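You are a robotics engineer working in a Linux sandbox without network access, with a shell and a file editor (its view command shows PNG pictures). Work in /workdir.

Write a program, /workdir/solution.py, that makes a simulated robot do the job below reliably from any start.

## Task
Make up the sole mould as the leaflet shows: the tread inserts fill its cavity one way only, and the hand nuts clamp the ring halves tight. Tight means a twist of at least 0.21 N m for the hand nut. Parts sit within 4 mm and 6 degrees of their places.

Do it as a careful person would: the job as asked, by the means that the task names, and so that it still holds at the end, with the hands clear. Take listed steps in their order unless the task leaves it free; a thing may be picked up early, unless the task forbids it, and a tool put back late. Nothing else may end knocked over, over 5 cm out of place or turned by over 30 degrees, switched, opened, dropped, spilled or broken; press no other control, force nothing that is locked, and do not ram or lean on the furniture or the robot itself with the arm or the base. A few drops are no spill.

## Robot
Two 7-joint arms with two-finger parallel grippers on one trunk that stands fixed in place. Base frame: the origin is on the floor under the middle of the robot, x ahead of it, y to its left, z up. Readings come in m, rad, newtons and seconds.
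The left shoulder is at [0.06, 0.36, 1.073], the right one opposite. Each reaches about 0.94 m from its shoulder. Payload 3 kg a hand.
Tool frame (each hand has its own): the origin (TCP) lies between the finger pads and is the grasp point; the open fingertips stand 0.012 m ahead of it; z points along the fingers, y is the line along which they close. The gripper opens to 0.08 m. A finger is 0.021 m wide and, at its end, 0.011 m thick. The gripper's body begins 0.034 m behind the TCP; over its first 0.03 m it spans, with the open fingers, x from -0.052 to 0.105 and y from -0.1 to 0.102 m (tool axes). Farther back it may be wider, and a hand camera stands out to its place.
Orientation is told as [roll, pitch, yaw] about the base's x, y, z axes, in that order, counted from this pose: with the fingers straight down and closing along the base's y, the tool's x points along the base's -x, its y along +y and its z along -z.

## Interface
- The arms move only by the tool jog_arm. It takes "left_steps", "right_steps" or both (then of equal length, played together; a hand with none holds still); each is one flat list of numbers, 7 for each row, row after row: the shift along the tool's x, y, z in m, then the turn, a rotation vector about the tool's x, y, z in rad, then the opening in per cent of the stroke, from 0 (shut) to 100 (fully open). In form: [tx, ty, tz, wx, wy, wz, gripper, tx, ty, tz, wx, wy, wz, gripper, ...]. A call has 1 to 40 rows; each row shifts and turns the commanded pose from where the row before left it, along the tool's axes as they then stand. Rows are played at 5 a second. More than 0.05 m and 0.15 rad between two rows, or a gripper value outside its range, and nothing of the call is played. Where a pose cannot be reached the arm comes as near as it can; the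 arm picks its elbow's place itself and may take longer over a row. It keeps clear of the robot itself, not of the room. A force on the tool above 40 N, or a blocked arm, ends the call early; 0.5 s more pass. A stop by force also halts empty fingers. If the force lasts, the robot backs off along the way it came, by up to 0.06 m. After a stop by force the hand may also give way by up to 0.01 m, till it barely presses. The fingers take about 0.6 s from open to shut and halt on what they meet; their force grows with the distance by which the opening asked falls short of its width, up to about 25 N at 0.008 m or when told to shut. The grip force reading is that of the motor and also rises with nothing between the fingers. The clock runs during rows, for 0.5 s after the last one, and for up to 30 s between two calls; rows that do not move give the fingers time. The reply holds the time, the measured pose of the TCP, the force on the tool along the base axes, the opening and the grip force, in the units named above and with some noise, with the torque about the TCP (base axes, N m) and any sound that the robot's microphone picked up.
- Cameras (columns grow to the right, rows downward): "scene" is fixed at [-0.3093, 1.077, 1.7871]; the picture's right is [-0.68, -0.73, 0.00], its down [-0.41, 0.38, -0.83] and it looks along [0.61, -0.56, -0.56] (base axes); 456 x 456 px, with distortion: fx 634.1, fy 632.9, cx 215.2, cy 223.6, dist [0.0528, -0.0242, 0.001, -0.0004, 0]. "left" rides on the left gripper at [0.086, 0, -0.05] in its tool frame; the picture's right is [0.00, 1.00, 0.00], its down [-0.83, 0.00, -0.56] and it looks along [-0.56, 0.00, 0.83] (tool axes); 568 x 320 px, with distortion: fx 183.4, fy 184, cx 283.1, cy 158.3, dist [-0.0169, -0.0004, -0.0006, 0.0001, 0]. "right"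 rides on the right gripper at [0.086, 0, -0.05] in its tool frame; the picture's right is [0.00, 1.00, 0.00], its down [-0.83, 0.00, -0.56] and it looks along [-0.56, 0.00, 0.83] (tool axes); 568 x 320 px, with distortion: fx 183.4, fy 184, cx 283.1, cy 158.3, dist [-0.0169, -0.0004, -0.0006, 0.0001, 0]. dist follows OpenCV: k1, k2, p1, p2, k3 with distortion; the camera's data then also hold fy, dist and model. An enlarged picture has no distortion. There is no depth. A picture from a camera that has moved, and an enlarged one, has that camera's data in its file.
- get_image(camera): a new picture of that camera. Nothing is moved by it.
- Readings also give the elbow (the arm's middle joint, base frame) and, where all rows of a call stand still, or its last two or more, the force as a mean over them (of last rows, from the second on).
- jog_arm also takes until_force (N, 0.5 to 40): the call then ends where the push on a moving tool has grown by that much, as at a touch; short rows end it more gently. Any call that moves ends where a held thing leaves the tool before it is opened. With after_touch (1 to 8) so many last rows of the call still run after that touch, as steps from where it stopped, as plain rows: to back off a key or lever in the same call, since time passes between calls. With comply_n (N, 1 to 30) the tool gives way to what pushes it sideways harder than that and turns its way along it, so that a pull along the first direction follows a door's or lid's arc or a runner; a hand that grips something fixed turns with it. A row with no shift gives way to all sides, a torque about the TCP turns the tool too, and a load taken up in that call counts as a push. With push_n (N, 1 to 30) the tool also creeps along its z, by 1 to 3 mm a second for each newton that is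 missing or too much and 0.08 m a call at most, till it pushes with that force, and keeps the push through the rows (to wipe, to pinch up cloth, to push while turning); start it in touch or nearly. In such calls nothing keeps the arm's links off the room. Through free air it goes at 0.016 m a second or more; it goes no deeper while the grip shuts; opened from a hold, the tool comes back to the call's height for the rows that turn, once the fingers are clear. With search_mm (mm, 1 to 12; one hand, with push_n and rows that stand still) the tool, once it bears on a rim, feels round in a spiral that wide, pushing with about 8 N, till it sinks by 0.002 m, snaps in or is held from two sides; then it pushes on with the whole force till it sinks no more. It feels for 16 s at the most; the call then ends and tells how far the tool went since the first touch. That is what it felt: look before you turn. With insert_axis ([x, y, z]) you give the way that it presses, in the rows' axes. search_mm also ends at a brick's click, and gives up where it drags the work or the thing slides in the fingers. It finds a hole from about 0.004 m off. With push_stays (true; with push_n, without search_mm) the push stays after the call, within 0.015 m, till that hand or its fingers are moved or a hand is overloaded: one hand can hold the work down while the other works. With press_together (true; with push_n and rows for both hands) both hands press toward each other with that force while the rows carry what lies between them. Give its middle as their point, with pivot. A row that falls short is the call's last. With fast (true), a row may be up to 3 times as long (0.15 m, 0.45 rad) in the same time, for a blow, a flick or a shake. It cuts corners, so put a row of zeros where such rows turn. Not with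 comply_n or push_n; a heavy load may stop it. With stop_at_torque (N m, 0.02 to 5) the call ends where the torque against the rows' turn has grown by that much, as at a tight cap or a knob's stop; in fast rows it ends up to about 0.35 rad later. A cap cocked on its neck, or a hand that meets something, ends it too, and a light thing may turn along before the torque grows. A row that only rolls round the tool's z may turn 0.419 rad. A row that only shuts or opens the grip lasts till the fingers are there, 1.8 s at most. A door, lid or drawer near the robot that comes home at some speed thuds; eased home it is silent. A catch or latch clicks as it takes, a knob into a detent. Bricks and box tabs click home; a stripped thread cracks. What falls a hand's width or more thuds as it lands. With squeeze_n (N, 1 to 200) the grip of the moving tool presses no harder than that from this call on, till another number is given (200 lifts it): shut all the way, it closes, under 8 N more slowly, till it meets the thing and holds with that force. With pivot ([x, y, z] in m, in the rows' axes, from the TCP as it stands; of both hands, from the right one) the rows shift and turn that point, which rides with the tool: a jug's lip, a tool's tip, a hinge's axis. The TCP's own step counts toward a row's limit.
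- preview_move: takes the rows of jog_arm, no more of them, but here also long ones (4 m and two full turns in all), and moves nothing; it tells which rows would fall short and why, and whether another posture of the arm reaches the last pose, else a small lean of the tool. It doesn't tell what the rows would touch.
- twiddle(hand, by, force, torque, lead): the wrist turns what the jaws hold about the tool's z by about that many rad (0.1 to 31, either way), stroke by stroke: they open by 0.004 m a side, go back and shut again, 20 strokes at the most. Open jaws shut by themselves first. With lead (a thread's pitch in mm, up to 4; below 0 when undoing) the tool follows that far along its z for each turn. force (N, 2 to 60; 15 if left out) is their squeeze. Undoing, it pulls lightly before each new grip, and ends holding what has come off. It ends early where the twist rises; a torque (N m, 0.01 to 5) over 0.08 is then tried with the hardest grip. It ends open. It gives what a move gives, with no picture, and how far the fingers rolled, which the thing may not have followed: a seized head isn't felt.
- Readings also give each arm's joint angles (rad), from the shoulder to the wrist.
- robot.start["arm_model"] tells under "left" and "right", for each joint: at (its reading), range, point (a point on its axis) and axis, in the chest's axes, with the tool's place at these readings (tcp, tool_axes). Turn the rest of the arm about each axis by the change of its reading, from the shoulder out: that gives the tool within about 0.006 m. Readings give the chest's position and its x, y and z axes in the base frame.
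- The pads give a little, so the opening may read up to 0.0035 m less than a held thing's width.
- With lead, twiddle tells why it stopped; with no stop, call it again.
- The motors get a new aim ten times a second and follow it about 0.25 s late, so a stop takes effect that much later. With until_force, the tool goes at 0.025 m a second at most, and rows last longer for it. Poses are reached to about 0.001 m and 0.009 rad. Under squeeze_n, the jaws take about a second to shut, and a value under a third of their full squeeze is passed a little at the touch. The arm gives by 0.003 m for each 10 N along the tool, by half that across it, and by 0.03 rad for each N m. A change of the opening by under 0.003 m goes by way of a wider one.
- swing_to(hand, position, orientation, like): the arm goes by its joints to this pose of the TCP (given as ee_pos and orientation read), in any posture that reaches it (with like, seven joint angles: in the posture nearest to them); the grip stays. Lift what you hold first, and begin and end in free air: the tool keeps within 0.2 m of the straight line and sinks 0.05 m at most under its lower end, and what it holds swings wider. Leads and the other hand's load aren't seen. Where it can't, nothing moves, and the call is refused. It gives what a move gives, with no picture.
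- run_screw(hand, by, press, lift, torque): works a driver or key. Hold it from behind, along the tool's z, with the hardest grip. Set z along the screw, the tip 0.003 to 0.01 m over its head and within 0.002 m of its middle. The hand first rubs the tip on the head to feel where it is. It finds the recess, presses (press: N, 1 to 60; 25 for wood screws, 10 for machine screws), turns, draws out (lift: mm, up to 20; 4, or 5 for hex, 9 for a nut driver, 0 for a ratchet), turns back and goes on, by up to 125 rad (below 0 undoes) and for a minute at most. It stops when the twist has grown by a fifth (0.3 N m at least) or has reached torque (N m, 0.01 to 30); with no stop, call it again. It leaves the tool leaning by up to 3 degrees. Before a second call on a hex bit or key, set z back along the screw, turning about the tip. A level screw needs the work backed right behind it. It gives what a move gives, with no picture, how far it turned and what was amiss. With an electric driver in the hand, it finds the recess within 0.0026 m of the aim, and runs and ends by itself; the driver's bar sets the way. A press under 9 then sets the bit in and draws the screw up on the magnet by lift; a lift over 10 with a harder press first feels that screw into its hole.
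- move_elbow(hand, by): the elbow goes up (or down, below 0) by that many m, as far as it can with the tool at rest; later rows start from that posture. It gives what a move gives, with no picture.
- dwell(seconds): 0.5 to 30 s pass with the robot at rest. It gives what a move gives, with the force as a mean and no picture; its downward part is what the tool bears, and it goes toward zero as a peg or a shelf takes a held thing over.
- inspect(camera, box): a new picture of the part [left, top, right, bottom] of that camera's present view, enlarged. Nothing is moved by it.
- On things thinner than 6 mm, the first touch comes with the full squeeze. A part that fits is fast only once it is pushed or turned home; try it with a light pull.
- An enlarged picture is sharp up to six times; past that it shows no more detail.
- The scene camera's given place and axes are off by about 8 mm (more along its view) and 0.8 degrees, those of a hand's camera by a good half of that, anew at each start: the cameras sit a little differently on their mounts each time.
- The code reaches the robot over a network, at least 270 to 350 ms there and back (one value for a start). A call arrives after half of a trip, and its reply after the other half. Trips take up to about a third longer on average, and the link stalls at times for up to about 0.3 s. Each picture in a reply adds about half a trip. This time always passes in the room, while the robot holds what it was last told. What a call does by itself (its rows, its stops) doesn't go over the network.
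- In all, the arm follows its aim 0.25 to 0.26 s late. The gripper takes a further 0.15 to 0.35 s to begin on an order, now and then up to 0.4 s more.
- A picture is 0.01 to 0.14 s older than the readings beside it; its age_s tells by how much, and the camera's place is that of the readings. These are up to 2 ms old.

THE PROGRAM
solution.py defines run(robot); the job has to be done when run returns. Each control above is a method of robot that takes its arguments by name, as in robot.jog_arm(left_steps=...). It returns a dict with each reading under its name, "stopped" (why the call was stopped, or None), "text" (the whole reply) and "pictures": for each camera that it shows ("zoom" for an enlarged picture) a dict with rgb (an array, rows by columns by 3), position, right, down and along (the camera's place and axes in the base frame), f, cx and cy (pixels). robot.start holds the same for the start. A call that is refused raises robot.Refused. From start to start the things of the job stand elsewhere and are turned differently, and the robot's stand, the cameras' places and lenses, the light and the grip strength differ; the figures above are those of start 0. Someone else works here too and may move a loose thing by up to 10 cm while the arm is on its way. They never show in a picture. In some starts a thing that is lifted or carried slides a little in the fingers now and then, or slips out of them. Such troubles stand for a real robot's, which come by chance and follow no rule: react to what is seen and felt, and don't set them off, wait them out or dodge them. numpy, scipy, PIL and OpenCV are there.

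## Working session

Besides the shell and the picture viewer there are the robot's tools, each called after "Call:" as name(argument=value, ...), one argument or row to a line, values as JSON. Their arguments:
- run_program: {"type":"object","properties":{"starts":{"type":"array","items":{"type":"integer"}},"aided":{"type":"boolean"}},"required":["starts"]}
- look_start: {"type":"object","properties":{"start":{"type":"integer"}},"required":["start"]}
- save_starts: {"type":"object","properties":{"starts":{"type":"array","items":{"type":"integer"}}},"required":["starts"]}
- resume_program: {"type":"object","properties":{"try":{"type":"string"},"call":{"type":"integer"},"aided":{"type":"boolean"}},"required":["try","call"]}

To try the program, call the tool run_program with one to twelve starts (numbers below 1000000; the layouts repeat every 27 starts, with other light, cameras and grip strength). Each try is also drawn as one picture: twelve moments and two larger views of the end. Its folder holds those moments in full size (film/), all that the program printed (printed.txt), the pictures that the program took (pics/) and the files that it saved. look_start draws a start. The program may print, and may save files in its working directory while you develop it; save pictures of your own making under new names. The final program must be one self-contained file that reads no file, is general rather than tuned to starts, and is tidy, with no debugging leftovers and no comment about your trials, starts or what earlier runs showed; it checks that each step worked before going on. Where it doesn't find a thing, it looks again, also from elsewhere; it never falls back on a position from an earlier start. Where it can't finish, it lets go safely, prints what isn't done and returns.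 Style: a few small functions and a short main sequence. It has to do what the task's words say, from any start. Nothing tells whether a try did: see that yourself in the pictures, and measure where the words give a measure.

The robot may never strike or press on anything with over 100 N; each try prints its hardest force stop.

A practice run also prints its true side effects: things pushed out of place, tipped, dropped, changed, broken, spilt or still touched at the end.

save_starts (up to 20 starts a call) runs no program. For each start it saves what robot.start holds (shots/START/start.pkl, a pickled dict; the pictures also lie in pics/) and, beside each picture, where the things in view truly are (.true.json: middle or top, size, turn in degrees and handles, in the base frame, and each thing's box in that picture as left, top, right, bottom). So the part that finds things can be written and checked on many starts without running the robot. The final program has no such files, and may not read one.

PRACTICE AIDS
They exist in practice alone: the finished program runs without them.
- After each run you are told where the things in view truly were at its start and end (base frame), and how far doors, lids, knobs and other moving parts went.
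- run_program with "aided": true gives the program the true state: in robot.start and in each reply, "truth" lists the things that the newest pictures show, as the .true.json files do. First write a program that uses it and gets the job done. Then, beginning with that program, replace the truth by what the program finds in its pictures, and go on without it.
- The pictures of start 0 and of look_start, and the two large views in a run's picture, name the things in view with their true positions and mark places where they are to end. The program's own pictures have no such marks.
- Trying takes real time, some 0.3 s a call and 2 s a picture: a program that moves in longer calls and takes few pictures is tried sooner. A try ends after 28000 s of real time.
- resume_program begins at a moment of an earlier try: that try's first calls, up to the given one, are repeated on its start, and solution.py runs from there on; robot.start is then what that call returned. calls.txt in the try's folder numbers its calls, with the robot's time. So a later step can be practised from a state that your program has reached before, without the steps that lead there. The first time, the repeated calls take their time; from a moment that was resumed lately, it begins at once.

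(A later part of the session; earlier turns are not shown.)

```bash
cd /workdir && cat src/c_vision.py src/d_arm.py
```

```text
# ---------------------------------------------------------------- seeing

MAT = np.array([110.0, 140.0, 118.0])               # the mat's colour in a balanced picture
FLAT = [0, 1, 5]                                    # the components of a pose that slide on a table
NEARBY = (0.005, 0.005, 0, 0, 0, 0.1)               # how far a pose may be off after a first look
RANDOM = np.random.default_rng(0)


def balance(rgb):
    """The gains that give the green mat its usual colour."""
    r, g, b = np.moveaxis(rgb.astype(float), 2, 0)
    mat = rgb[(g > 1.03 * r) & (g > 1.06 * b) & (b > 0.6 * g)]
    return MAT / np.median(mat, axis=0) if len(mat) > 1000 else np.ones(3)


class View:
    """A picture, free of distortion, with the place and the axes of its camera."""

    def __init__(self, picture, mount, gain):
        self.lens = np.array([[picture['f'], 0, picture['cx'] - 0.5],
                              [0, picture.get('fy', picture['f']), picture['cy'] - 0.5], [0, 0, 1]])
        self.rgb = np.float32(np.minimum(picture['rgb'] * gain, 255 * np.min(gain)))
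        if 'dist' in picture:
            self.rgb = cv2.undistort(self.rgb, self.lens, np.array(picture['dist']))
        self.rgb = cv2.GaussianBlur(self.rgb, (0, 0), 0.7)
        axes = np.column_stack([picture['right'], picture['down'], picture['along']])
        self.told = np.array(picture['position']), Rotation.from_matrix(axes).as_matrix()
        self.remount(mount)

    def remount(self, mount):
        """Allow for how the camera really sits on the hand."""
        position, axes = self.told
        self.position = position + axes @ mount[:3]
        self.axes = axes @ Rotation.from_rotvec(mount[3:]).as_matrix()

    def project(self, points):
        seen = (points - self.position) @ (self.axes @ self.lens.T)
        return seen[..., :2] / np.maximum(seen[..., 2:], 1e-3)

    def ground(self, pixels, height):
        """The points at this height that the pixels show."""
        rays = np.c_[pixels, np.ones(len(pixels))] @ np.linalg.inv(self.axes @ self.lens.T)
        return self.position + rays * (height - self.position[2]) / np.minimum(rays[:, 2:], -1e-3)

    def tone(self, colour):
        if colour == 'black':
            return -self.rgb.max(2) - 3 * np.ptp(self.rgb, axis=2)
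        return self.rgb @ np.float32(TONES[colour])

    def mask(self, colour):
        r, g, b = np.moveaxis(self.rgb, 2, 0) + 1
        return {'mat': lambda: (g > 1.1 * r) & (g > 1.05 * b) & (b > 0.6 * g),
                'yellow': lambda: (b < 0.7 * g) & (r > 0.95 * g) & (r < 1.8 * g) & (r > 60),
                'silver': lambda: (r > 0.92 * g) & (b > 0.8 * g) & (b < 1.25 * g) & (g > 110),
                'blue': lambda: (b > 1.8 * r) & (b > 1.25 * g) & (b > 50),
                'red': lambda: (r > 2.2 * g) & (r > 50),
                'black': lambda: (g < 105) & (g < 1.12 * r) & (b < 1.4 * g) & (r < 1.4 * g),
                }[colour]().astype(np.uint8)

    def patches(self, shape, height):
        """The outlines, at this height, of the patches with about a shape's colour and size."""
        mask = cv2.morphologyEx(self.mask(shape.colour), cv2.MORPH_OPEN, np.ones((2, 2)))
        contours, _ = cv2.findContours(mask, cv2.RETR_EXTERNAL, cv2.CHAIN_APPROX_NONE)
        rims = [self.ground(contour[:, 0], height) for contour in contours]
        misfits = [abs(np.log(area(rim) / area(shape.edge) + 1e-6)) for rim in rims]
        return [rims[i] for i in np.argsort(misfits)
                if misfits[i] < 1 and 0.57 < rims[i][:, 0].mean() < 1.0]


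def sample(image, pixels):
    """The image's values at pixels of any place; not a number outside it."""
    flat = np.float32(pixels).reshape(-1, pixels.shape[-2], 2)
    values = cv2.remap(image, flat, None, cv2.INTER_LINEAR, borderValue=np.nan)
    return values.reshape(pixels.shape[:-1])


def contrast(view, shape, poses, gap):
    """For each pose and outline point: how clearly (-1 to 1) the tone falls across the outline."""
    points, normals = shape.edge[:, :3], shape.edge[:, 3:]
    tone = view.tone(shape.colour)
    inside, outside = (sample(tone, view.project(place(poses, points + normals * side)))
                       for side in (-gap, gap))
    return np.nan_to_num(np.tanh((inside - outside) / 30))


def search(views, shape, pose, spread, count=2000, gap=0.003):
    """The pose, within spread of this one, in which the outline fits best: sift and narrow down."""
    spread = np.array(spread, float)
    middle = np.r_[shape.edge[:, :2].mean(0), 0]
    shape = Shape(shape.colour, shape.edge - np.r_[middle, 0, 0, 0])
    size = np.linalg.norm(shape.edge[:, :2], axis=1).mean()
    poses = compose(pose, upright(middle)) + RANDOM.uniform(-1, 1, (count, 6)) * spread
    for gap in np.geomspace(gap, 0.0008, 5):
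        chunks = np.array_split(poses, len(poses) // 5000 + 1)
        scores = np.concatenate([sum(contrast(view, shape, chunk, gap).mean(1) for view in views)
                                 for chunk in chunks])
        best = poses[np.argsort(-scores)[:count // 40]]
        step = np.minimum(gap / 2 / np.array([1, 1, 1, size, size, size]), spread / 2)
        poses = np.r_[best, np.repeat(best, 20, 0) + RANDOM.normal(size=(20 * len(best), 6)) * step]
    return compose(best[0], upright(-middle))


def edges(view, shape, pose, reach, wanted=True):
    """The outline points that have an edge within reach, with that edge's pixel and normal."""
    points, normals = shape.edge[:, :3], shape.edge[:, 3:]
    pixels = view.project(place(pose, points))
    along = view.project(place(pose, points + np.cross(UP, normals) * MM)) - pixels
    across = unit(along + 1e-9)[:, ::-1] * (-1, 1)
    span = max(2, round(np.median(np.linalg.norm(along, axis=1)) * reach / MM))
    steps, tone = np.arange(-span - 0.75, span + 1, 0.5), view.tone(shape.colour)
    profile = sample(tone, pixels[:, None] + across[:, None] * steps[:, None])
    fall = np.nan_to_num(profile[:, :-3] - profile[:, 3:])
    peak = fall.argmax(1).clip(1, fall.shape[1] - 2)
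    a, b, c = (fall[np.arange(len(fall)), peak + k] for k in (-1, 0, 1))
    offset = steps[peak] + 0.75 + 0.25 * (a - c) / np.minimum(a - 2 * b + c, -1e-3)
    pixels = pixels + across * offset[:, None]
    slant = np.subtract(*sample(tone, pixels + 2 * unit(along + 1e-9) * [[[1]], [[-1]]]))
    good = wanted & (b > 6) & (b >= a) & (b >= c) & (abs(slant) < 0.7 * b)
    return points[good], pixels[good], across[good]


def misses(view, pose, found):
    """How far (mm) the outline points, in this pose, lie from the edges found for them."""
    points, pixels, across = found
    points = place(pose, points)
    scale = (points - view.position) @ view.axes[:, 2] / view.lens[0, 0] / MM
    return ((view.project(points) - pixels) * across).sum(1) * scale


def fit(views, shape, pose, free=FLAT, reaches=(0.002, 0.001)):
    """The pose refined in its free components, and the share of the outline that bears it out."""
    pose, free = pose.copy(), list(free)
    bounds = (pose + np.outer((-1, 1), (0.02, 0.02, 0.02, 0.3, 0.3, 0.3)))[:, free]
    for reach in reaches:
        found = [edges(view, shape, pose, reach) for view in views]

        def residuals(values):
            pose[free] = values
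            return np.concatenate([misses(view, pose, each) for view, each in zip(views, found)])
        if len(residuals(pose[free])) < 12:
            return pose, 0.0
        left = residuals(least_squares(residuals, pose[free], bounds=bounds, loss='cauchy',
                                       f_scale=0.3, x_scale='jac', max_nfev=20).x)
    return pose, (abs(left) < 0.7).sum() / len(shape.edge) / len(views)


def locate(views, shape, pose, spread=NEARBY, count=500, free=FLAT):
    """The shape's pose within spread of this one, and the share of its outline that is seen."""
    pose, _ = fit(views, shape, search(views, shape, pose, spread, count), free)
    return pose, np.mean([fit([view], shape, pose, (0, 1), [0.001])[1] for view in views])


def coloured(view, shape, pose):
    """The share of the band just inside the outline that has the shape's colour."""
    band = place(pose, shape.edge[:, :3] - shape.edge[:, 3:] * 0.002)
    return np.nan_to_num(sample(np.float32(view.mask(shape.colour)), view.project(band))).mean()


def changes(before, after):
    """The patches of pixels in which a picture differs from an earlier one from that place."""
    new, size = after.rgb, after.rgb.shape[1::-1]
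    warp = after.lens @ after.axes.T @ before.axes @ np.linalg.inv(before.lens)
    old = cv2.warpPerspective(before.rgb, warp, size, borderMode=cv2.BORDER_REPLICATE)
    shift, _ = cv2.phaseCorrelate(old[..., 1].copy(), new[..., 1].copy(),
                                  cv2.createHanningWindow(size, cv2.CV_32F))
    old = cv2.warpAffine(old, np.c_[np.eye(2), shift], size, borderMode=cv2.BORDER_REPLICATE)
    old *= np.median((new + 1) / (old + 1))
    glare = 0.9 * min(old.max(), new.max())
    old, new = (np.log(np.minimum(rgb, glare) + 30) for rgb in (old, new))
    change = np.maximum(new - cv2.dilate(old, None), cv2.erode(old, None) - new).max(2)
    mask = np.pad(np.uint8(change[6:-6, 6:-6] > 0.2), 6)
    mask = cv2.morphologyEx(mask, cv2.MORPH_CLOSE, np.ones((7, 7)))
    count, labels = cv2.connectedComponents(mask)
    return [np.argwhere(labels == i)[:, ::-1] for i in range(1, count)]


def lay_over(shape, point, yaw):
    """The pose that puts the middle of a shape's outline over a point."""
    return compose(upright(point, yaw), upright([*-shape.edge[:, :2].mean(0), 0]))


def silhouette(view, mould, reach):
    """The edges of those sides of the mould that stand out against the mat."""
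    points, normals = place(mould, MOULD.edge[:, :3]), MOULD.edge[:, 3:] @ turn(mould).T
    beyond = view.project(points + normals * (reach + 0.002))
    on_mat = sample(np.float32(view.mask('mat')), beyond) > 0.5
    facing_away = ((points - view.position) * normals).sum(1) > 0
    return edges(view, MOULD, mould, reach, on_mat & facing_away)


def adjust(views, mould):
    """The mould's pose and the camera's mounting that explain these views, and the typical miss.

    Each view may shift a little, since the hand's position is read with noise.
    """
    def residuals(values):
        mould[FLAT], shifts = values[6:9], values[9:].reshape(-1, 3)
        for view, shift in zip(views, shifts):
            view.remount(values[:6])
            view.position = view.position + shift
        return np.concatenate([misses(view, mould, each) for view, each in zip(views, found)]
                              + [shifts.ravel() / MM / 2])

    mould, values = mould.copy(), np.r_[np.zeros(6), mould[FLAT], np.zeros(3 * len(views))]
    for reach in (0.012, 0.005, 0.002):
        found = [silhouette(view, mould, reach) for view in views]
        values = least_squares(residuals, values, loss='soft_l1', f_scale=reach / MM / 5,
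                               x_scale='jac', max_nfev=20).x
        miss = np.median(abs(residuals(values)))
    return mould, values[:6], miss


# ---------------------------------------------------------------- the arms

CAMERA = np.array([0.086, 0.0, -0.05])              # its place and its axes in the tool frame
CAMERA_AXES = np.array([[0, -0.827, -0.562], [1, 0, 0], [0, -0.562, 0.827]])
CLEAR = 0.845                                       # a hand this high passes over everything
POSTURE = [0, 0.4, 0, 1.9, 0, 0.85, -1.7]           # joint angles that are far from their ends


class Trouble(Exception):
    """A step went wrong in a way that another try may mend."""


class Unfinished(Exception):
    """The job can't go on."""


def tool_axes(pose):
    return turn(pose) * (-1, 1, -1)


class Arm:
    """An arm with its gripper and camera. Pitch leans the hand so that its camera's side rises."""

    def __init__(self, robot, side):
        self.robot, self.side, self.sign = robot, side, 1 if side == 'left' else -1
        self.shoulder = np.array([0.06, 0.36 * self.sign, 1.073])
        self.opening, self.holding, self.grip = 0.08, False, np.zeros(6)
        self.blocked = []                           # poses that the fingers could not get down to
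        self.mount, self.mould = np.zeros(6), None
        self.whole = robot.start['pictures'][side]
        self.read(robot.start)

    def read(self, reply):
        self.pose = self.unwound(np.r_[reply[self.side + '_ee_pos'],
                                       reply[self.side + '_orientation']])
        self.width = reply[self.side + '_gripper_width']
        self.joints = reply[self.side + '_joint angles']
        return reply.get('stopped') or ''

    def easy_yaw(self, pose):
        """The yaw that puts the wrist's roll in the middle of its range."""
        x, y = pose[:2] - self.shoulder[:2]
        return np.arctan2(y, x) - self.sign * PI / 4

    def unwound(self, pose):
        return np.r_[pose[:5], self.easy_yaw(pose) + wrap(pose[5] - self.easy_yaw(pose))]

    def overstretch(self, pose):
        """How much farther than the arm's length a pose needs the wrist to be."""
        fingers = tool_axes(pose)[:, 2]
        wrist = pose[:3] - 0.207 * fingers - self.shoulder
        stretch = np.hypot(wrist @ fingers, np.linalg.norm(np.cross(wrist, fingers)) - 0.088)
        return max(stretch - 0.714, 0)

    def shortfall(self, pose):
        """How far a pose lies beyond the arm's reach and the wrist's roll; zero within them."""
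        return self.overstretch(pose) + max(abs(wrap(pose[5] - self.easy_yaw(pose))) - 2.76, 0)

    def jog(self, rows, **options):
        """Play rows of shifts and turns. Tell whether a stop that the options ask for came."""
        rows = np.c_[rows, np.full(len(rows), self.opening / 0.0008)]
        for first in range(0, len(rows), 40):
            steps = {self.side + '_steps': rows[first:first + 40].ravel().tolist()}
            stop = self.read(self.robot.jog_arm(**steps, **options))
            if self.holding and (self.width < 0.005 or 'left the tool' in stop):
                self.holding = False
                raise Trouble('it slipped out of the fingers')
            if stop and not options:
                raise Trouble(stop)
            if stop:
                return True
        return False

    def line_to(self, goal, step):
        change = self.unwound(goal) - self.pose
        count = int(max(np.linalg.norm(change[:3]) / step, np.linalg.norm(change[3:]) / 0.13)) + 1
        return np.linspace(self.pose, self.pose + change, count + 1)

    def follow(self, path, **options):
        axes = tool_axes(path)
        back = np.swapaxes(axes[:-1], 1, 2)
        shifts = (back @ np.diff(path[:, :3], axis=0)[..., None])[..., 0]
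        turns = Rotation.from_matrix(back @ axes[1:]).as_rotvec()
        return self.jog(np.c_[shifts, turns], **options)

    def go(self, goal, step=0.03, **options):
        return self.follow(self.line_to(goal, step), **options)

    def travel(self, goal):
        """Up, across and down to a pose; tell whether the hand got there.

        The way across bends inward where the arm is too short.
        """
        if self.pose[2] < CLEAR - 0.005:
            self.go(raised(self.pose, CLEAR - self.pose[2]))
        path = self.line_to(raised(goal, max(CLEAR - goal[2], 0)), 0.025)
        for pose in path[1:-1]:
            pose[:2] += unit(self.shoulder[:2] - pose[:2]) * 1.3 * self.overstretch(pose)
        self.follow(path)
        self.go(goal)
        return np.linalg.norm((self.unwound(goal) - self.pose) * (1, 1, 1, 0.1, 0.1, 0.1)) < 0.007

    def feel(self, shift, force):
        """Creep along a shift. Tell whether something was met on the way."""
        return self.go(self.pose + np.r_[shift, 0, 0, 0], MM, until_force=force)

    def line_up(self, goal):
        """Come down to a pose from straight above, judging the line by several readings."""
        miss = goal[:2] - self.pose[:2]
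        for _ in range(3):
            self.go(np.r_[self.pose[:2] + miss, raised(goal, 0.012)[2:]])
            line = []
            for height in (0.008, 0.004, 0):
                self.go(raised(self.pose, goal[2] + height - self.pose[2]), until_force=5)
                line.append(self.pose[:2])
            miss = goal[:2] - np.mean(line, axis=0)
            if np.linalg.norm(miss) < 0.0007:
                break

    def press(self, force, **options):
        """Push straight down, giving way as the options say."""
        down = (tool_axes(self.pose).T @ -UP).tolist()
        self.jog(np.zeros((12, 6)), push_n=force, insert_axis=down, **options)

    def set_fingers(self, opening):
        self.opening, self.holding = min(opening, 0.08), False
        self.jog(np.zeros((1, 6)))

    def aim(self, point, height, least_lean=0.2, yaw=PI):
        """Put the camera this high above a point, leaning the hand as far as the reach demands."""
        for lean in np.arange(least_lean, 0.65, 0.05):
            pose = np.array([0, 0, 0, 0, lean, -self.sign * yaw], float)
            pose[:3] = point[:3] + UP * height - tool_axes(pose) @ CAMERA
            if not self.overstretch(pose):
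                break
        self.travel(pose)

    def look(self, point=None, radius=0.045):
        """A whole picture, or an enlarged one of what lies round a point."""
        if point is None:
            picture = self.whole = self.robot.get_image(camera=self.side)['pictures'][self.side]
        else:
            seen = (tool_axes(self.pose).T @ (point[:3] - self.pose[:3]) - CAMERA) @ CAMERA_AXES
            scale, size = self.whole['f'] / seen[2], np.array(self.whole['rgb'].shape[1::-1])
            half = size * min(radius * scale / size[1], 0.5)
            middle = np.clip(size / 2 + seen[:2] * scale, half, size - half)
            window = np.r_[middle - half, middle + half].round().astype(int).tolist()
            picture = self.robot.inspect(camera=self.side, box=window)['pictures']['zoom']
        self.pose[:3] = picture['position'] - tool_axes(self.pose) @ CAMERA
        return View(picture, self.mount, balance(self.whole['rgb']))

    def park(self):
        """Move out of the way, and swing into a plain posture if the arm has wound itself up."""
        rest, self.opening = upright([0.64, 0.47 * self.sign, 1], -self.sign * PI / 2), 0.08
        if apart(self.pose, rest) < 0.01:
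            return
        self.go(raised(self.pose, max(CLEAR + 0.08 - self.pose[2], 0)))
        if not self.travel(rest) or self.wound_up():
            self.read(self.robot.swing_to(hand=self.side, position=rest[:3].tolist(),
                                          orientation=rest[3:].tolist(), like=POSTURE))

    def wound_up(self):
        return max(np.abs(self.joints)[[0, 2, 4]]) > 1.8 or self.joints[5] < 0
```

```bash
cd /workdir && cat src/e_finding.py
```

```text
# ---------------------------------------------------------------- finding things

LEFT, MIDDLE, RIGHT = (0.75, 0.31), (0.72, 0.0), (0.69, -0.31)
FAR_LEFT, FAR_RIGHT = (0.84, 0.1), (0.82, -0.28)
# Views of the mould: the camera's place ahead of it, to the arm's side and above it; lean and yaw.
MOULD_VIEWS = [(0, 0.12, 0.2, 0.4, PI), (0, -0.12, 0.2, 0.5, PI),
               (0.045, -0.095, 0.21, 0.3, PI + 0.8), (0.11, -0.07, 0.165, 0, PI),
               (0.11, 0.12, 0.165, 0, PI), (0, 0.11, 0.165, 0, PI / 2),
               (0, 0.08, 0.27, 0.3, PI / 2), (-0.06, 0.1, 0.19, 0.3, 0),
               (-0.11, -0.11, 0.165, 0, 0), (-0.07, -0.09, 0.165, 0, -0.9)]


def lookouts(arm, first):
    """Places to look at in turn: the first, then the others on the arm's side, nearest first."""
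    zones = [zone for zone in (LEFT, MIDDLE, RIGHT, FAR_LEFT, FAR_RIGHT)
             if zone[1] * arm.sign > -0.2 and zone != first]
    zones.sort(key=lambda zone: apart(zone, first))
    return [np.array([*zone, BENCH]) for zone in [first] + zones]


def find_mould(arm):
    """Look at the mould from several sides, which also shows how the camera sits on the hand."""
    rough = MOULD._replace(colour='grey')
    for lookout in lookouts(arm, MIDDLE):
        arm.aim(lookout, 0.39, 0.45)
        view = arm.look()
        pose = search([view], rough, upright([*lookout[:2], MOULD_TOP], -PI / 2),
                      (0.1, 0.1, 0.015, 0, 0, 0.2), 8000, 0.008)
        if contrast(view, rough, pose[None], 0.003).mean() < 0.4:
            continue
        pose[2], views = MOULD_TOP, []
        for ahead, aside, *stance in MOULD_VIEWS:
            arm.aim(pose[:3] + (ahead, aside * arm.sign, 0), *stance)
            views.append(arm.look())
        mould, mount, miss = adjust(views, pose)
        if miss < 0.4:
            arm.mould, arm.mount = mould, mount
            return
    raise Unfinished('the mould was not found')


def on_mould(arm, millimetres):
    return compose(arm.mould, upright(np.multiply(millimetres, MM)))


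def inside_mould(arm, points):
    """How far inside the mould's outline points lie; below zero outside it."""
    local = place(inverse(arm.mould), points)[..., :2]
    return (np.multiply(MOULD_SIZE, MM / 2) - abs(local)).min(-1)


def radius(part):
    return max(0.5 * np.ptp(part.edge[:, 0]) - 0.02, 0.045)


def rivals(part):
    """The other parts for which an insert might be taken."""
    return [other for other in INSERTS
            if part in INSERTS and other.colour == part.colour and other is not part]


def examine_plate(arm, part, guess):
    """The pose of an insert or ring half on the bench, unless what lies there is another part."""
    middle = place(guess, part.edge[:, :3].mean(0) * (1, 1, 0))
    view = arm.look(middle, radius(part))

    def match(shape):
        return locate([view], shape, lay_over(shape, middle, 0), (0.01, 0.01, 0, 0, 0, PI), 4000,
                      FLAT + [2])
    pose, share = match(part)
    on_bench = abs(pose[2] - BENCH) < 0.015
    if share > 0.5 and on_bench and all(match(other)[1] < share for other in rivals(part)):
        return upright(view.ground(view.project(pose[None, :3]), BENCH)[0], pose[5])


def lettering(view, plug):
    """The yaw of the number on the plug's top, or None if there is none on it."""
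    grid = np.mgrid[-6:6:0.2, -6:6:0.2].reshape(2, -1).T * MM
    grid = grid[np.linalg.norm(grid, axis=1) < 0.0058]
    points = plug[:3] + np.c_[grid, np.full(len(grid), PLUG.edge[0, 2])]
    red = sample(view.rgb[..., 0].copy(), view.project(points)[None])[0]
    ink = grid[red >= (red.max() + np.median(red)) / 2]
    if np.percentile(red, 90) > np.median(red) + 50:
        axes = np.linalg.eigh(np.cov(ink.T))[1]
        across, along = ((ink - ink.mean(0)) @ axes).T
        x, y = axes[:, 1] * -np.sign(along @ across ** 2)   # the first digit is the broader one
        return np.arctan2(y, x)


def examine_peg(arm, part, guess):
    """The pose of an upright round part, from straight above, or None if it isn't there."""
    top = raised(guess, part.edge[0, 2])
    arm.aim(top, 0.14)
    view = arm.look(top, 0.03)
    off = 0.003 if part is PILLAR else 0.012
    pose, share = locate([view], part, guess, (off, off, 0, 0, 0, 0), 2000, (0, 1))
    yaw = lettering(view, pose) if part is PLUG else guess[5]
    if share > 0.55 and coloured(view, part, pose) > 0.4 and yaw is not None:
        return upright(pose[:3], yaw)


def rack(view):
    """The places in the tray's rack that still hold a pillar."""
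    for patch in view.patches(TRAY, TRAY_TOP):
        tray, share = locate([view], TRAY, upright(patch.mean(0), -PI / 2),
                             (0.015, 0.015, 0, 0, 0, 0.2), 4000)
        if share > 0.4:
            return [compose(tray, upright(np.multiply(foot, MM))) for foot in RACK]
    return []


def guesses(arm, part):
    """Where, off the mould, a whole picture suggests that the part may be."""
    view = arm.look()
    if part is PILLAR:
        return rack(view)
    level, top = (BENCH, 0.008) if part.seat else (TRAY_TOP, 0.018)
    middles = [patch.mean(0) - UP * top for patch in view.patches(part, level + top)]
    return [lay_over(part, middle, -PI / 2) for middle in middles if inside_mould(arm, middle) < 0]


def find(arm, part, zone, trail):
    """The part's pose: look where the hand may have left it, then in its zone and the others."""
    arm.opening = 0.08
    for spot in trail:
        pose = (look_near if part.seat else look_for_peg)(arm, part, spot)
        if pose is not None:
            return pose
    for lookout in lookouts(arm, zone):
        arm.aim(lookout, *((0.36, 0.4) if part.seat else (0.25, 0.3)))
        for guess in guesses(arm, part):
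            pose = (examine_plate if part.seat else examine_peg)(arm, part, guess)
            if pose is not None:
                return pose


def free_spot(arm):
    """A place on the mat, in easy reach, that has room for an insert."""
    arm.aim(np.array([*LEFT, BENCH]), 0.36, 0.4)
    view = arm.look()
    x, y = np.mgrid[0.58:0.86:0.002, 0.15:0.53:0.002]
    grid = np.stack([x, y, np.full_like(x, BENCH)], -1)
    taken = np.uint8(~(sample(np.float32(view.mask('mat')), view.project(grid)) > 0.5))
    room = cv2.distanceTransform(1 - cv2.morphologyEx(taken, cv2.MORPH_OPEN, np.ones((7, 7))),
                                 cv2.DIST_L2, 3)
    merit = np.minimum(room * 0.002, 0.06) - 0.15 * np.hypot(2 * (x - 0.7), y - 0.32)
    return grid.reshape(-1, 3)[merit.argmax()]


def stereo(arm, point, size):
    """Two enlarged pictures from above, one from each side of a point."""
    views, arm.opening = [], 0.08
    for aside in (0.05, -0.05):
        arm.aim(np.array([point[0], point[1] + aside, MOULD_TOP]), 0.17)
        views.append(arm.look(point, size))
    return views


def best_of(fits):
    return max(fits, key=lambda pose_and_share: pose_and_share[1])


def settle(views, part, pose):
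    """A plate's pose close to this one, level or not, and the share of its outline that is seen."""
    slant = 0.25 if part in INSERTS else 0.05
    return locate(views, part, pose, (0.005, 0.005, 0.005, slant, slant, 0.1), 3000, range(6))


def look_near(arm, part, spot):
    """The pose of a plate that has come to rest near this pose, or None if it isn't there."""
    def attempt(shape, position, across, height):
        return settle(views, shape, search(views, shape, upright(position, spot[5]),
                                           (across, across, height, slant, slant, spin), 8000))

    def closely(shape):
        return best_of([attempt(shape, position, 0.006, 0.004) for _ in range(4)])
    views = stereo(arm, spot, radius(part) + 0.035)
    slant, spin = (0.3, PI) if part in INSERTS else (0.1, 0.4)
    rough = best_of([settle(views, part, spot)]
                    + [attempt(part, spot[:3] + (x, y, 0), 0.015, 0.023)
                       for x in (-0.028, 0, 0.028) for y in (-0.028, 0, 0.028)])
    position = rough[0][:3]
    pose, share = best_of([rough, closely(part)])
    if share < 0.55 or any(closely(other)[1] > share for other in rivals(part)):
        return None
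    flat = tilt(pose) < 0.07 and pose[2] < BENCH + 0.005
    return upright((*pose[:2], BENCH), pose[5]) if flat else pose


def survey(arm):
    """Pictures of the tray and of the mould, always from the same two places."""
    views, arm.opening = [], 0.08
    for y in (-0.26, 0):
        arm.aim(np.array([0.72, y, BENCH]), 0.28, 0.35)
        views.append(arm.look(np.array([0.7, y, TRAY_TOP]), 0.12))
    return views


def changed_since(arm, before):
    """The largest patches that have changed since a survey, with a point for each pixel."""
    patches = []
    for old, new in zip(before, survey(arm)):
        for pixels in changes(old, new):
            high, low = new.ground(pixels, MOULD_TOP + 0.008), new.ground(pixels, TRAY_TOP)
            patches.append(high if inside_mould(arm, high.mean(0)) > 0 else low)
    patches = [patch for patch in sorted(patches, key=len)[:-5:-1] if len(patch) > 60]
    return sorted(patches, key=lambda patch: apart(patch.mean(0), on_mould(arm, PERCH)) > 0.02)


def look_for_peg(arm, part, patch):
    """The pose of a round part that stands or lies loose in a patch, or None if there is none."""
    spot = patch.mean(0)
    views = stereo(arm, spot, 0.045)
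    arm.aim(spot, 0.16)
    above = arm.look(spot)
    fixed = place(arm.mould, np.multiply(PILLAR_HOLES + STUDS, MM))
    for pitch, shape, least in RESTS[part.name][:3 if len(patch) > 350 else 1]:
        pose = search(views + [above] * 2, shape, upright(spot, -1.1),
                      (0.015, 0.015, 0.02, 0, 0, PI / 2 * (pitch == LYING)), 15000)
        clear = contrast(above, shape, pose[None], MM).mean() > least
        if clear and min(apart(pose, at) for at in fixed) > 0.005:
            if pitch != STANDING:
                return np.r_[pose[:4], pitch, pose[5]]
            pose = fit(views + [above], shape, upright(pose[:3], -PI / 2), range(3))[0]
            pose = examine_peg(arm, part, pose)
            if pose is not None:
                return pose


def sits(arm, part, seat):
    """Whether the part is seen down in its seat."""
    if not part.seat:
        pose = examine_peg(arm, part, seat)
        return pose is not None and apart(pose, seat) < 0.004 and abs(wrap(pose - seat)[5]) < 0.08
    views = stereo(arm, seat, radius(part))
    pose, share = settle(views, part, seat)
    level = locate(views, part, seat, (0.005, 0.005, 0.003, 0, 0, 0.1), 1500, FLAT + [2])
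    if level[1] > share - 0.05:
        pose, share = level
    seen = share > 0.45 and max(coloured(view, part, pose) for view in views) > 0.6
    down = pose[2] < seat[2] + 0.005 and tilt(pose) < 0.09
    return seen and down and apart(pose, seat) < (0.0033 if part in INSERTS else 0.004)
```

```bash
cd /workdir && cat src/f_handling.py; cat tail.py; cat x6.py
```

```text
# ---------------------------------------------------------------- handling

TRIES = 12
HOVER = 0.055
LEANS = np.arange(0, 0.65, 0.1)
TIGHT = 0.3                                         # N m, with a margin over the 0.21 asked for
PITCH = 1.25                                        # of the studs' thread, in mm


def grip_on(part, yaw, lean):
    """The hand's pose in the part's frame. A leaning hand stands back and a little higher."""
    back = 0.01 * np.sin(lean)
    return np.r_[back * np.cos(yaw), back * np.sin(yaw), part.height + 0.4 * back, 0, lean, yaw]


def askew(part, grip):
    """How far the closing fingers will turn an insert to make it square with them."""
    return wrap((grip[5] - part.yaws[0]) * part.sides) / part.sides if part in INSERTS else 0


def hindrance(arm, part, pose, grip):
    """How far a grip on a part in this pose is out of reach or runs a finger into something."""
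    hand = compose(pose, grip)
    tips = place(hand, np.c_[box(0.026, part.width + 0.054), np.full(4, -0.0135)])
    overlap = np.minimum(inside_mould(arm, tips), MOULD_TOP - 0.008 - tips[:, 2])
    failed = sum(apart(hand, other) < 0.009 and abs(np.sin(hand[5] - other[5])) < 0.35
                 for other in arm.blocked)
    return arm.shortfall(hand) + max(overlap.max(), 0) + 0.005 * failed


def direct_grip(arm, part, pose, seat):
    """The plainest grip that serves both here and at the seat, and how far it falls short."""
    def cost(grip):
        return hindrance(arm, part, pose, grip) + arm.shortfall(compose(seat, grip))
    stances = [(lean, 0) for lean in (LEANS[:2] if part in INSERTS else LEANS)]
    if part in RINGS:
        stances += [(lean, way * off) for lean in (0.6, 0.7) for off in (0.15, 0.3, 0.4)
                    for way in (1, -1)]
    best = min((grip_on(part, yaw + off, lean) for lean, off in stances for yaw in part.yaws),
               key=cost)
    return best, cost(best)


def awkward(arm, part, pose, seat):
    """Whether a round part has fallen, or stands where its usual grip does not get it."""
    return pose[4] or hindrance(arm, part, pose, direct_grip(arm, part, pose, seat)[0]) > 0.002


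def any_grip(arm, part, pose):
    """The handiest grip that gets an insert from where it lies."""
    def cost(grip):
        return 100 * hindrance(arm, part, pose, grip) + grip[4] + 3 * abs(askew(part, grip))
    return min((grip_on(part, yaw, lean) for lean in LEANS for yaw in np.arange(24) * PI / 12),
               key=cost)


def approach(arm, part, pose, grip):
    """Hover over a part and make sure that it is still there. Tell its pose as seen from there."""
    if arm.wound_up():
        arm.park()
    arm.opening, arm.grip = part.width + 0.014 + 0.02 * abs(askew(part, grip)), grip
    if not arm.travel(compose(pose, raised(grip, HOVER))):
        raise Trouble('it is out of reach')
    if part is PILLAR:
        return pose
    view = arm.look(pose, radius(part))
    seen, share = locate([view], part, pose) if part.seat else (pose, coloured(view, part, pose))
    if share < 0.4:
        raise Trouble('it is no longer where it was seen')
    return seen if pose[2] == BENCH else pose


def pick(arm, part, pose, grip):
    """Grip a part and lift it. Tell the pose from which the hand took it."""
    pose = approach(arm, part, pose, grip)
    hand = compose(pose, grip)
    arm.go(compose(pose, raised(grip, 0.026)))
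    if arm.feel(-0.026 * turn(pose)[:, 2], 2):
        arm.go(raised(arm.pose, MM))
    if arm.pose[2] > hand[2] + 0.008:
        arm.blocked.append(hand)
        raise Trouble('the fingers came down on something')
    before = arm.pose[:3]
    arm.set_fingers(0)
    if not -0.003 < arm.width - part.width < 0.003 + 0.015 * abs(askew(part, grip)):
        raise Trouble('the fingers did not close on it')
    off, closing = (before + arm.pose[:3]) / 2 - hand[:3], turn(hand)[:, 1]
    hand[:3] += off - closing * (off @ closing)
    if arm.width < part.width + MM:
        pose = compose(pose, upright((0, 0, 0), askew(part, grip)))
    arm.holding, arm.grip = True, compose(inverse(pose), hand)
    arm.go(raised(arm.pose, 0.02), 0.005)
    return pose


def check_grip(arm, part):
    """See how a ring half really lies in the fingers."""
    view = arm.look(arm.pose, 0.2)
    pose, share = locate([view], part, compose(arm.pose, inverse(arm.grip)),
                         (0.006, 0.006, 0.006, 0.2, 0.04, 0.2), 6000, range(6))
    if share > 0.5:
        arm.grip = compose(inverse(pose), arm.pose)


def lower(arm, part, seat):
    """Lower the held part into a seat, feeling for the way in. Tell whether it went in."""
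    if not arm.travel(raised(compose(seat, arm.grip), part.depth + 0.025)):
        return False
    if part in RINGS:
        check_grip(arm, part)
    hand = compose(seat, arm.grip)
    arm.line_up(raised(hand, part.depth + 0.006))
    arm.feel(-UP * (part.depth + 0.01), 5)
    for options in (dict(comply_n=1), dict(search_mm=3)):
        if arm.pose[2] > hand[2] + 0.0028:
            arm.press(14, **options)
    down = arm.pose[2] < hand[2] + 0.005 or part is NUT and arm.feel(UP * 0.004, 4)
    return down and apart(arm.pose, hand) < 0.012


def slide(arm, goal):
    """Slide the held insert over the cavity's floor to a pose, as far as there is room."""
    line = [arm.pose[:2]]
    arm.go(raised(arm.pose, MM))
    line.append(arm.pose[:2])
    arm.feel(np.r_[compose(goal, arm.grip)[:2] - np.mean(line, axis=0), 0], 4)


def let_go(arm):
    """Open the fingers a little and lift them clear."""
    arm.set_fingers(max(arm.opening, arm.width + 0.006))
    arm.go(raised(arm.pose, HOVER))


def set_down(arm):
    """Lower what the hand may hold until it rests on something, and let go."""
    if arm.holding:
        arm.feel(UP * (BENCH + 0.012 - arm.pose[2]), 3)
    let_go(arm)


def set_aside(arm, part, pose, seat):
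    """Move an insert to a free spot, and turn it so that one grip takes it on to its seat."""
    def cost(goal):
        hand = arm.unwound(compose(goal, arm.grip))
        short = arm.shortfall(hand) + direct_grip(arm, part, goal, seat)[1]
        return 100 * short + abs(hand[5] - arm.pose[5])
    spot = free_spot(arm)
    pick(arm, part, pose, any_grip(arm, part, pose))
    goal = min((upright(spot, yaw) for yaw in np.arange(24) * PI / 12), key=cost)
    arm.travel(raised(compose(goal, arm.grip), 0.015))
    set_down(arm)
    return goal


def scoop(arm, hand, width):
    """Come down round something until the fingers touch what it rests on; grip it and lift it."""
    arm.opening = width + 0.012
    if not arm.travel(np.r_[hand[:2], 0.825, hand[3:]]):
        raise Trouble('it is out of reach')
    arm.feel(UP * (BENCH + 0.008 - arm.pose[2]), 2)
    arm.go(raised(arm.pose, MM))
    arm.set_fingers(0)
    if abs(arm.width - width) > 0.004:
        arm.blocked.append(hand)
        raise Trouble('the fingers did not close on it')
    arm.holding, arm.blocked = True, []
    arm.go(raised(arm.pose, 0.02), 0.005)


def perch(arm, part, pose):
    """Move a round part that can't be taken as it is to the mould's near edge.

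    One that has fallen is tipped by a quarter turn on the way, if the grip allows it.
    """
    def endwise(grip):
        return abs(np.sin(grip[5])) > 0.5

    def width(grip):
        return part.edge[0, 2] if lying and endwise(grip) else part.width

    def tips(grip):
        return pose[4] and grip[4] < 0 and (not lying or grip[5] == PI and grip[0] > 0)

    def cost(grip):
        hindered = hindrance(arm, part._replace(width=width(grip)), level, grip)
        unusual = abs(grip[4]) + 0.5 * endwise(grip) + 100 * abs(grip[0])
        return 1000 * hindered + unusual - 2 * bool(tips(grip))
    lying = pose[4] == LYING
    level = upright((*pose[:2], MOULD_TOP if inside_mould(arm, pose[:3]) > 0 else BENCH), pose[5])
    along, aside = part.edge[0, 2] / 2 + 0.002, 0.008
    stances = [(way * off * lying, 0, yaw) for off in (0.008, along) for yaw in (0, PI)
               for way in (1, -1)]
    stances += [(0, way * aside * lying, yaw) for yaw in (PI / 2, -PI / 2) for way in (1, -1)]
    grip = min((np.array([x, y, 0.014, 0, lean, yaw]) for x, y, yaw in stances
                for lean in (-0.2, 0, 0.3, 0.6)), key=cost)
    scoop(arm, compose(level, grip), width(grip))
    spot = on_mould(arm, PERCH)[:3] + UP * 0.086
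    if tips(grip):
        arm.travel(np.r_[spot + UP * 0.014, 0, grip[4] + PI / 2, PI])
    else:
        arm.travel(compose(upright(spot, (PI / 2 if endwise(grip) else PI) - grip[5]), grip))
    arm.go(raised(arm.pose, -0.04), 0.01)
    set_down(arm)


def twist(arm, way=1, squeeze=15):
    """Run the nut between the fingers down, or off. Tell whether it came tight."""
    for _ in range(6):
        stop = arm.read(arm.robot.twiddle(hand=arm.side, by=31 * way, lead=PITCH * way,
                                          force=squeeze, torque=TIGHT if way > 0 else 3 * TIGHT))
        if stop:
            break
    arm.opening, arm.holding = arm.width, False
    return 'rose to the torque' in stop


def reach_nut(arm, stud):
    """Feel for a nut on the stud and put the fingers round it. Tell how high its top is, if any."""
    arm.opening = 0.014
    arm.travel(raised(compose(stud, grip_on(NUT, PI, 0)), 0.025))
    arm.feel(-UP * 0.035, 3)
    top = arm.pose[2] - 0.012
    if top > stud[2] + 0.004:
        arm.go(raised(arm.pose, 0.005))
        arm.set_fingers(NUT.width + 0.014)
        arm.feel(UP * (top + MM - arm.pose[2]), 3)
        return top


def fastened(arm, stud):
    """Whether a nut is down on the stud and tight. One that stays high is run off and on again."""
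    for attempt in range(4):
        top = reach_nut(arm, stud)
        if top is None:
            return False
        down = top < stud[2] + 0.016
        if attempt and not down:
            twist(arm, -1, 60)
        tight = twist(arm, 1, 60 if down else 15)
        let_go(arm)
        if down and tight:
            return True
    raise Unfinished('a hand nut would not go down and come tight')


def skirt(arm, seat):
    """Carry a round part along the mould's far side, so that it can't fall among the knobs."""
    hand = compose(seat, arm.grip)
    for y in (arm.mould[1] - 0.15, hand[1]) if hand[1] > arm.mould[1] else ():
        arm.travel(np.r_[arm.mould[0] + 0.055, y, CLEAR, hand[3:]])


def bring(arm, part, pose, seat):
    """Take a part from its pose to its seat."""
    pose = pick(arm, part, pose, direct_grip(arm, part, pose, seat)[0])
    if not part.seat:
        skirt(arm, seat)
    if not lower(arm, part, compose(seat, upright(part.free)) if part in INSERTS else seat):
        if lower(arm, part, pose):
            let_go(arm)
        raise Trouble('it did not go in')
    if part in INSERTS:
        slide(arm, compose(seat, upright(-0.2 * part.free)))
    if part is NUT:
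        twist(arm)
    let_go(arm)


def way_back(arm, source):
    """Poses on the way that the hand has come, where a part may have left it."""
    way = np.r_[source[:2] - arm.pose[:2], 0, 0, 0, 0]
    length = np.linalg.norm(way) + 1e-6
    last = upright((*arm.pose[:2], 0.763), arm.pose[5] - arm.grip[5])
    return [last + way * back / length for back in (0, 0.06, 0.12) if back < length + 0.03]


def put(arm, part, seat, zone):
    """Put a part in its seat and check it. After any trouble, look for it anew and try again."""
    before, trail = None if part.seat else survey(arm), []
    for _ in range(TRIES):
        pose = find(arm, part, zone, trail)
        if pose is not None:
            try:
                if part in INSERTS and direct_grip(arm, part, pose, seat)[1] > 0:
                    pose = set_aside(arm, part, pose, seat)
                if not part.seat and awkward(arm, part, pose, seat):
                    perch(arm, part, pose)
                else:
                    bring(arm, part, pose, seat)
            except Trouble as trouble:
                print(f'{part.name}: {trouble}')
                set_down(arm)
            trail = way_back(arm, pose)
        if fastened(arm, seat) if part is NUT else sits(arm, part, seat):
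            return
        if not part.seat:
            trail = changed_since(arm, before)
    raise Unfinished(f'the {part.name} ' + ('was not found' if pose is None else 'did not go in'))


def plug_seat(arm):
    """The hole in the waist insert, as it lies now."""
    seat = on_mould(arm, WAIST.seat)
    arm.aim(seat, 0.17)
    pose, share = locate([arm.look(seat)], WAIST, seat)
    if share < 0.4:
        raise Unfinished('the waist insert is not in its seat')
    return compose(pose, upright(np.multiply(PLUG_HOLE, MM)))


def withdraw(arm):
    """Put down what the hand may still hold and take the hand clear."""
    try:
        if arm.holding:
            set_down(arm)
        arm.park()
    except (Trouble, arm.robot.Refused) as reason:
        print(f'The {arm.side} hand could not be taken clear: {reason}')


def run(robot):
    left, right = Arm(robot, 'left'), Arm(robot, 'right')
    steps = [(left, part, part.seat, LEFT) for part in INSERTS] + [(right, PLUG, None, RIGHT)]
    steps += [(right, PILLAR, foot, RIGHT) for foot in PILLAR_HOLES]
    steps += [(left, BLUE_RING, BLUE_RING.seat, FAR_LEFT),
              (right, RED_RING, RED_RING.seat, FAR_RIGHT)]
    steps += [(right, NUT, stud, RIGHT) for stud in STUDS]
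    try:
        for arm, other in ((right, left), (left, right)):
            other.park()
            find_mould(arm)
        while steps:
            arm, part, seat, zone = steps[0]
            (right if arm is left else left).park()
            put(arm, part, on_mould(arm, seat) if seat else plug_seat(arm), zone)
            del steps[0]
    except (Unfinished, Trouble, robot.Refused) as reason:
        print(f'Stopped: {reason}. Not done:', ', '.join(step[1].name for step in steps))
    withdraw(left)
    withdraw(right)


# ================================================================ development logging
import pickle as _pk, time as _time, traceback as _tb, os as _os
np.set_printoptions(precision=1, suppress=True, linewidth=220)
_JOINTS = []
_LOG, _CTX, _T = [], ['start'], dict(t=0, n=0, truth=[])
_KEY={(0.044,0.059):'heel tip insert',(0.044,0.06):'heel insert',(0.058,0.072):'waist insert',(0.042,0.041):'near ball insert',(0.035,0.043):'far ball insert',(0.036,0.044):'near tread insert',(0.044,0.04):'far tread insert',(0.045,0.041):'near toe insert',(0.04,0.033):'far toe insert',(0.29,0.087):'blue ring half',(0.29,0.076):'red ring half',(0.014,0.014):'size plug'}
def _say(*a):
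    with open('trace.txt', 'a') as f: print('%4d %5.0f' % (_T['n'], _T['t']), *a, file=f)
class _Proxy:
    def __init__(s, r): s._r = r; s.start = r.start; s.Refused = r.Refused
    def __getattr__(s, name):
        f = getattr(s._r, name)
        def call(**k):
            r = f(**k); _T['n'] += 1; _T['t'] = r.get('time_s', _T['t']); _T['last'] = r if 'left_joint angles' in r else _T.get('last')
            if name == 'swing_to': _say('   SWING', np.round(r[k['hand'] + '_joint angles'], 2).tolist())
            if 'left_joint angles' in r: _JOINTS.append((_T['n'], r['left_joint angles'], r['right_joint angles'], r['left_ee_pos'], r['right_ee_pos'], r['left_contact_force'], r['right_contact_force'], r['left_gripper_width'], r['right_gripper_width'], r['left_ft_torque'], r['right_ft_torque']))
            if r.get('truth'): _T['truth'] = r['truth']
            for l in r['text'].split('\n'):
                if name not in ('get_image', 'inspect') and l.strip() and not l.startswith(('left_', 'right_', 'time_s', 'chest', 'stops so far', 'strokes')) and 'joints allow' not in l and 'as much as was asked' not in l: _say('   !!', l[:170])
            if name in ('get_image', 'inspect'):
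                pic = dict(list(r['pictures'].values())[0]); pic['rgb'] = cv2.imencode('.jpg', pic['rgb'], [cv2.IMWRITE_JPEG_QUALITY, 95, cv2.IMWRITE_JPEG_SAMPLING_FACTOR, cv2.IMWRITE_JPEG_SAMPLING_FACTOR_444])[1]
                _LOG.append(dict(n=_T['n'], tag=' > '.join(_CTX[1:]), side=k['camera'], pic=pic, truth=r.get('truth')))
            return r
        return call
def _f(p): return 'None' if p is None else '(%.1f %.1f %.1f | %.1f %.1f %.1f)' % (*(p[:3] * 1e3), *np.degrees(p[3:]))
def _trace(name, show=None):
    f = globals()[name]
    def g(*a, **k):
        part = next((x for x in a if isinstance(x, Part)), None)
        _CTX.append(name + (':' + part.name if part else ''))
        try:
            r = f(*a, **k)
            if show: _say('  ' * len(_CTX) + _CTX[-1], show(r, *a))
            return r
        except Trouble as e:
            if not getattr(e, 'said', 0): e.said = 1; _T['slip'] = 'slipped' in str(e); _say('  ' * len(_CTX) + _CTX[-1], 'TROUBLE', e, _f(a[0].pose), 'w %.1f' % (a[0].width * 1e3))
            raise
        finally: _CTX.pop()
    globals()[name] = g
def _truth(part):
    return [(t['centre'], t['yaw'], t['tilt']) for t in _T['truth'] if _KEY.get(tuple(t['size'][:2]), t['name']) == part.name]
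_locate = locate
def locate(views, shape, pose, *a, **k):
    r = _locate(views, shape, pose, *a, **k)
    _LOG[-1].setdefault('fits', []).append((getattr(shape, 'name', shape.colour), pose.copy(), r[0].copy(), r[1]))
    if not _CTX[-1].startswith(('examine_plate', 'look_near')): _say('  ' * len(_CTX) + '  locate', getattr(shape, 'name', ''), _f(np.r_[r[0][:3] - pose[:3], wrap(r[0][3:] - pose[3:])]), 'q %.2f' % r[1])
    return r
_look = Arm.look
def look(s, *a, **k):
    v = _look(s, *a, **k); _LOG[-1].update(pose=s.pose.copy(), mount=s.mount.copy(), mould=s.mould, gain=balance(s.whole['rgb']), width=s.width); return v
Arm.look = look
for _n in ('feel', 'press'):
    def _mk(n):
        f = getattr(Arm, n)
        def g(s, *a, **k):
            r = f(s, *a, **k)
            if _CTX[-1].startswith('lower'): _say('  ' * len(_CTX) + '  ' + n, k, (s.pose[:3] - _T['hand'][:3]) * 1e3, 'F', np.array(_T['last'][s.side + '_contact_force']))
            return r
        return g
    setattr(Arm, _n, _mk(_n))
_lower = lower
def lower(arm, part, seat): _T['hand'] = compose(seat, arm.grip); return _lower(arm, part, seat)
_cg = check_grip
def check_grip(arm, part):
    old = arm.grip; seat = compose(_T['hand'], inverse(old)); _cg(arm, part); _T['hand'] = compose(seat, arm.grip)
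_set_down = set_down
def set_down(arm):
    _set_down(arm)
    if _CTX[-1].startswith('put') and _T.get('slip') and 'insert' in _CTX[-1]:
        _T['slip'] = None; _CTX.append('slip'); p = np.r_[arm.pose[:2], 0.76]
        stereo(arm, p, 0.08); arm.aim(p, 0.25); arm.look()
        _say('   SLIP', [(t['name'], t['centre'], t['yaw'], t['tilt']) for t in _T['truth'] if t['tilt'] or apart(t['centre'], p) < 0.07]); _CTX.pop()
_trace('find_mould', lambda r, arm: _f(arm.mould) + ' mount ' + str(arm.mount * 1e3))
_trace('find', lambda r, arm, part, *a: _f(r) + ' ' + str(_truth(part) if part is not PILLAR else ''))
_trace('examine_plate', lambda r, *a: ' '.join('%.2f' % x[3] for x in _LOG[-1].get('fits', [])))
_trace('examine_peg'); _trace('free_spot', lambda r, *a: r * 1e3)
_trace('pick', lambda r, arm, part, pose, grip: 'grip ' + _f(arm.grip) + ' short %.1f w %.1f askew %.2f' % ((arm.grip[2] - grip[2]) * 1e3, arm.width * 1e3, askew(part, grip)))
_col = coloured
def coloured(*a):
    r = _col(*a)
    if _CTX[-1].startswith('pick'): _say('      coloured %.2f' % r)
    return r
_trace('lower'); _trace('set_aside', lambda r, *a: _f(r))
_trace('sits', lambda r, arm, part, seat: str(r) + ' ' + str(_truth(part) if part is not PILLAR else ''))
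_trace('twist', lambda r, arm, *a: str(r) + _f(arm.pose)); _trace('reach_nut', lambda r, arm, *a: str(r) + _f(arm.pose)); _trace('fastened', lambda r, *a: r); _trace('check_grip'); _trace('slide', lambda r, arm, goal: (arm.pose[:3] - compose(goal, arm.grip)[:3]) * 1e3); _trace('look_near', lambda r, arm, part, *a: _f(r) + ' ' + str(_truth(part))); _trace('plug_seat', lambda r, arm: _f(r)); _trace('bring'); _trace('put', lambda *a: 'DONE')
def _loose(part): return [t for t in _truth(part) if t[2] or min(apart(t[0], (x, y)) for x in (0.63, 0.75) for y in (-0.125, 0.125)) > 0.004 and (abs(t[0][0] - 0.698) > 0.006 or t[0][2] > 0.77 or part is not PILLAR)]
_trace('look_for_peg', lambda r, arm, part, spot: _f(r) + ' at ' + str(spot.mean(0)[:2] * 1e3) + str(_loose(part))); _trace('perch', lambda r, arm, *a: _f(arm.pose)); _trace('survey')
_trace('scoop', lambda r, arm, hand, w: _f(hand) + ' -> z %.1f w %.1f/%.1f' % (arm.pose[2] * 1e3 - 20, arm.width * 1e3, w * 1e3)); _trace('changed_since', lambda r, *a: [(len(p), *np.round(p.mean(0)[:2] * 1e3).tolist()) for p in r])
_put = put
_find = find
def find(arm, part, zone, last):
    r = _find(arm, part, zone, last); _T['lost'] = _T.get('lost', 0) + 1 if r is None else 0
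    if _T['lost'] >= 2: _T['lost'] = 0; raise Unfinished('lost twice ' + part.name)
    return r
def put(*a):
    try: _put(*a)
    except Unfinished as e: _say('   SKIPPED', e); print('SKIPPED', e)
_run = run
def run(robot):
    try: _run(_Proxy(robot))
    except BaseException: _say(_tb.format_exc()); raise
    finally: _pk.dump(_LOG, open('log.pkl', 'wb')); _pk.dump(_JOINTS, open('joints.pkl', 'wb'))

# forced drops of the round parts, once each, during the real job
_dropped = {}
_lower2 = lower
def lower(arm, part, seat):
    key = (part.name, round(seat[0], 2), round(seat[1], 2))
    if part.seat or key in _dropped or abs(seat[1]) > 0.15 or not arm.holding or 'lower' in _T.get('skip', ''): return _lower2(arm, part, seat)
    _dropped[key] = 1
    rng = np.random.default_rng(int(abs(arm.mount[3]) * 1e7) + len(_dropped))
    arm.go(raised(arm.pose, CLEAR - arm.pose[2]))
    goal = compose(seat, arm.grip); goal[2] = CLEAR
    step = rng.choice([0.025, 0.01]); f = rng.uniform(0, 0.9)
    path = arm.line_to(goal, step); n = int(f * len(path)); path = path[max(0, n - 25):n + int(0.08 / step)]
    if n > 25: arm.go(path[0]); n = 25
    axes = tool_axes(path); back = np.swapaxes(axes[:-1], 1, 2)
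    rows = np.c_[(back @ np.diff(path[:, :3], axis=0)[..., None])[..., 0], Rotation.from_matrix(back @ axes[1:]).as_rotvec(), np.zeros(len(path) - 1)]
    rows[min(max(n - 2, 0), len(rows) - 1):, 6] = (part.width + 0.004) / 0.0008
    arm.read(arm.robot.jog_arm(right_steps=rows.ravel().tolist())); arm.holding = False; arm.opening = part.width + 0.004
    _say('FORCED DROP', part.name, path[min(n, len(path) - 1)][:3] * 1e3)
    raise Trouble('it slipped out of the fingers (forced)')
```

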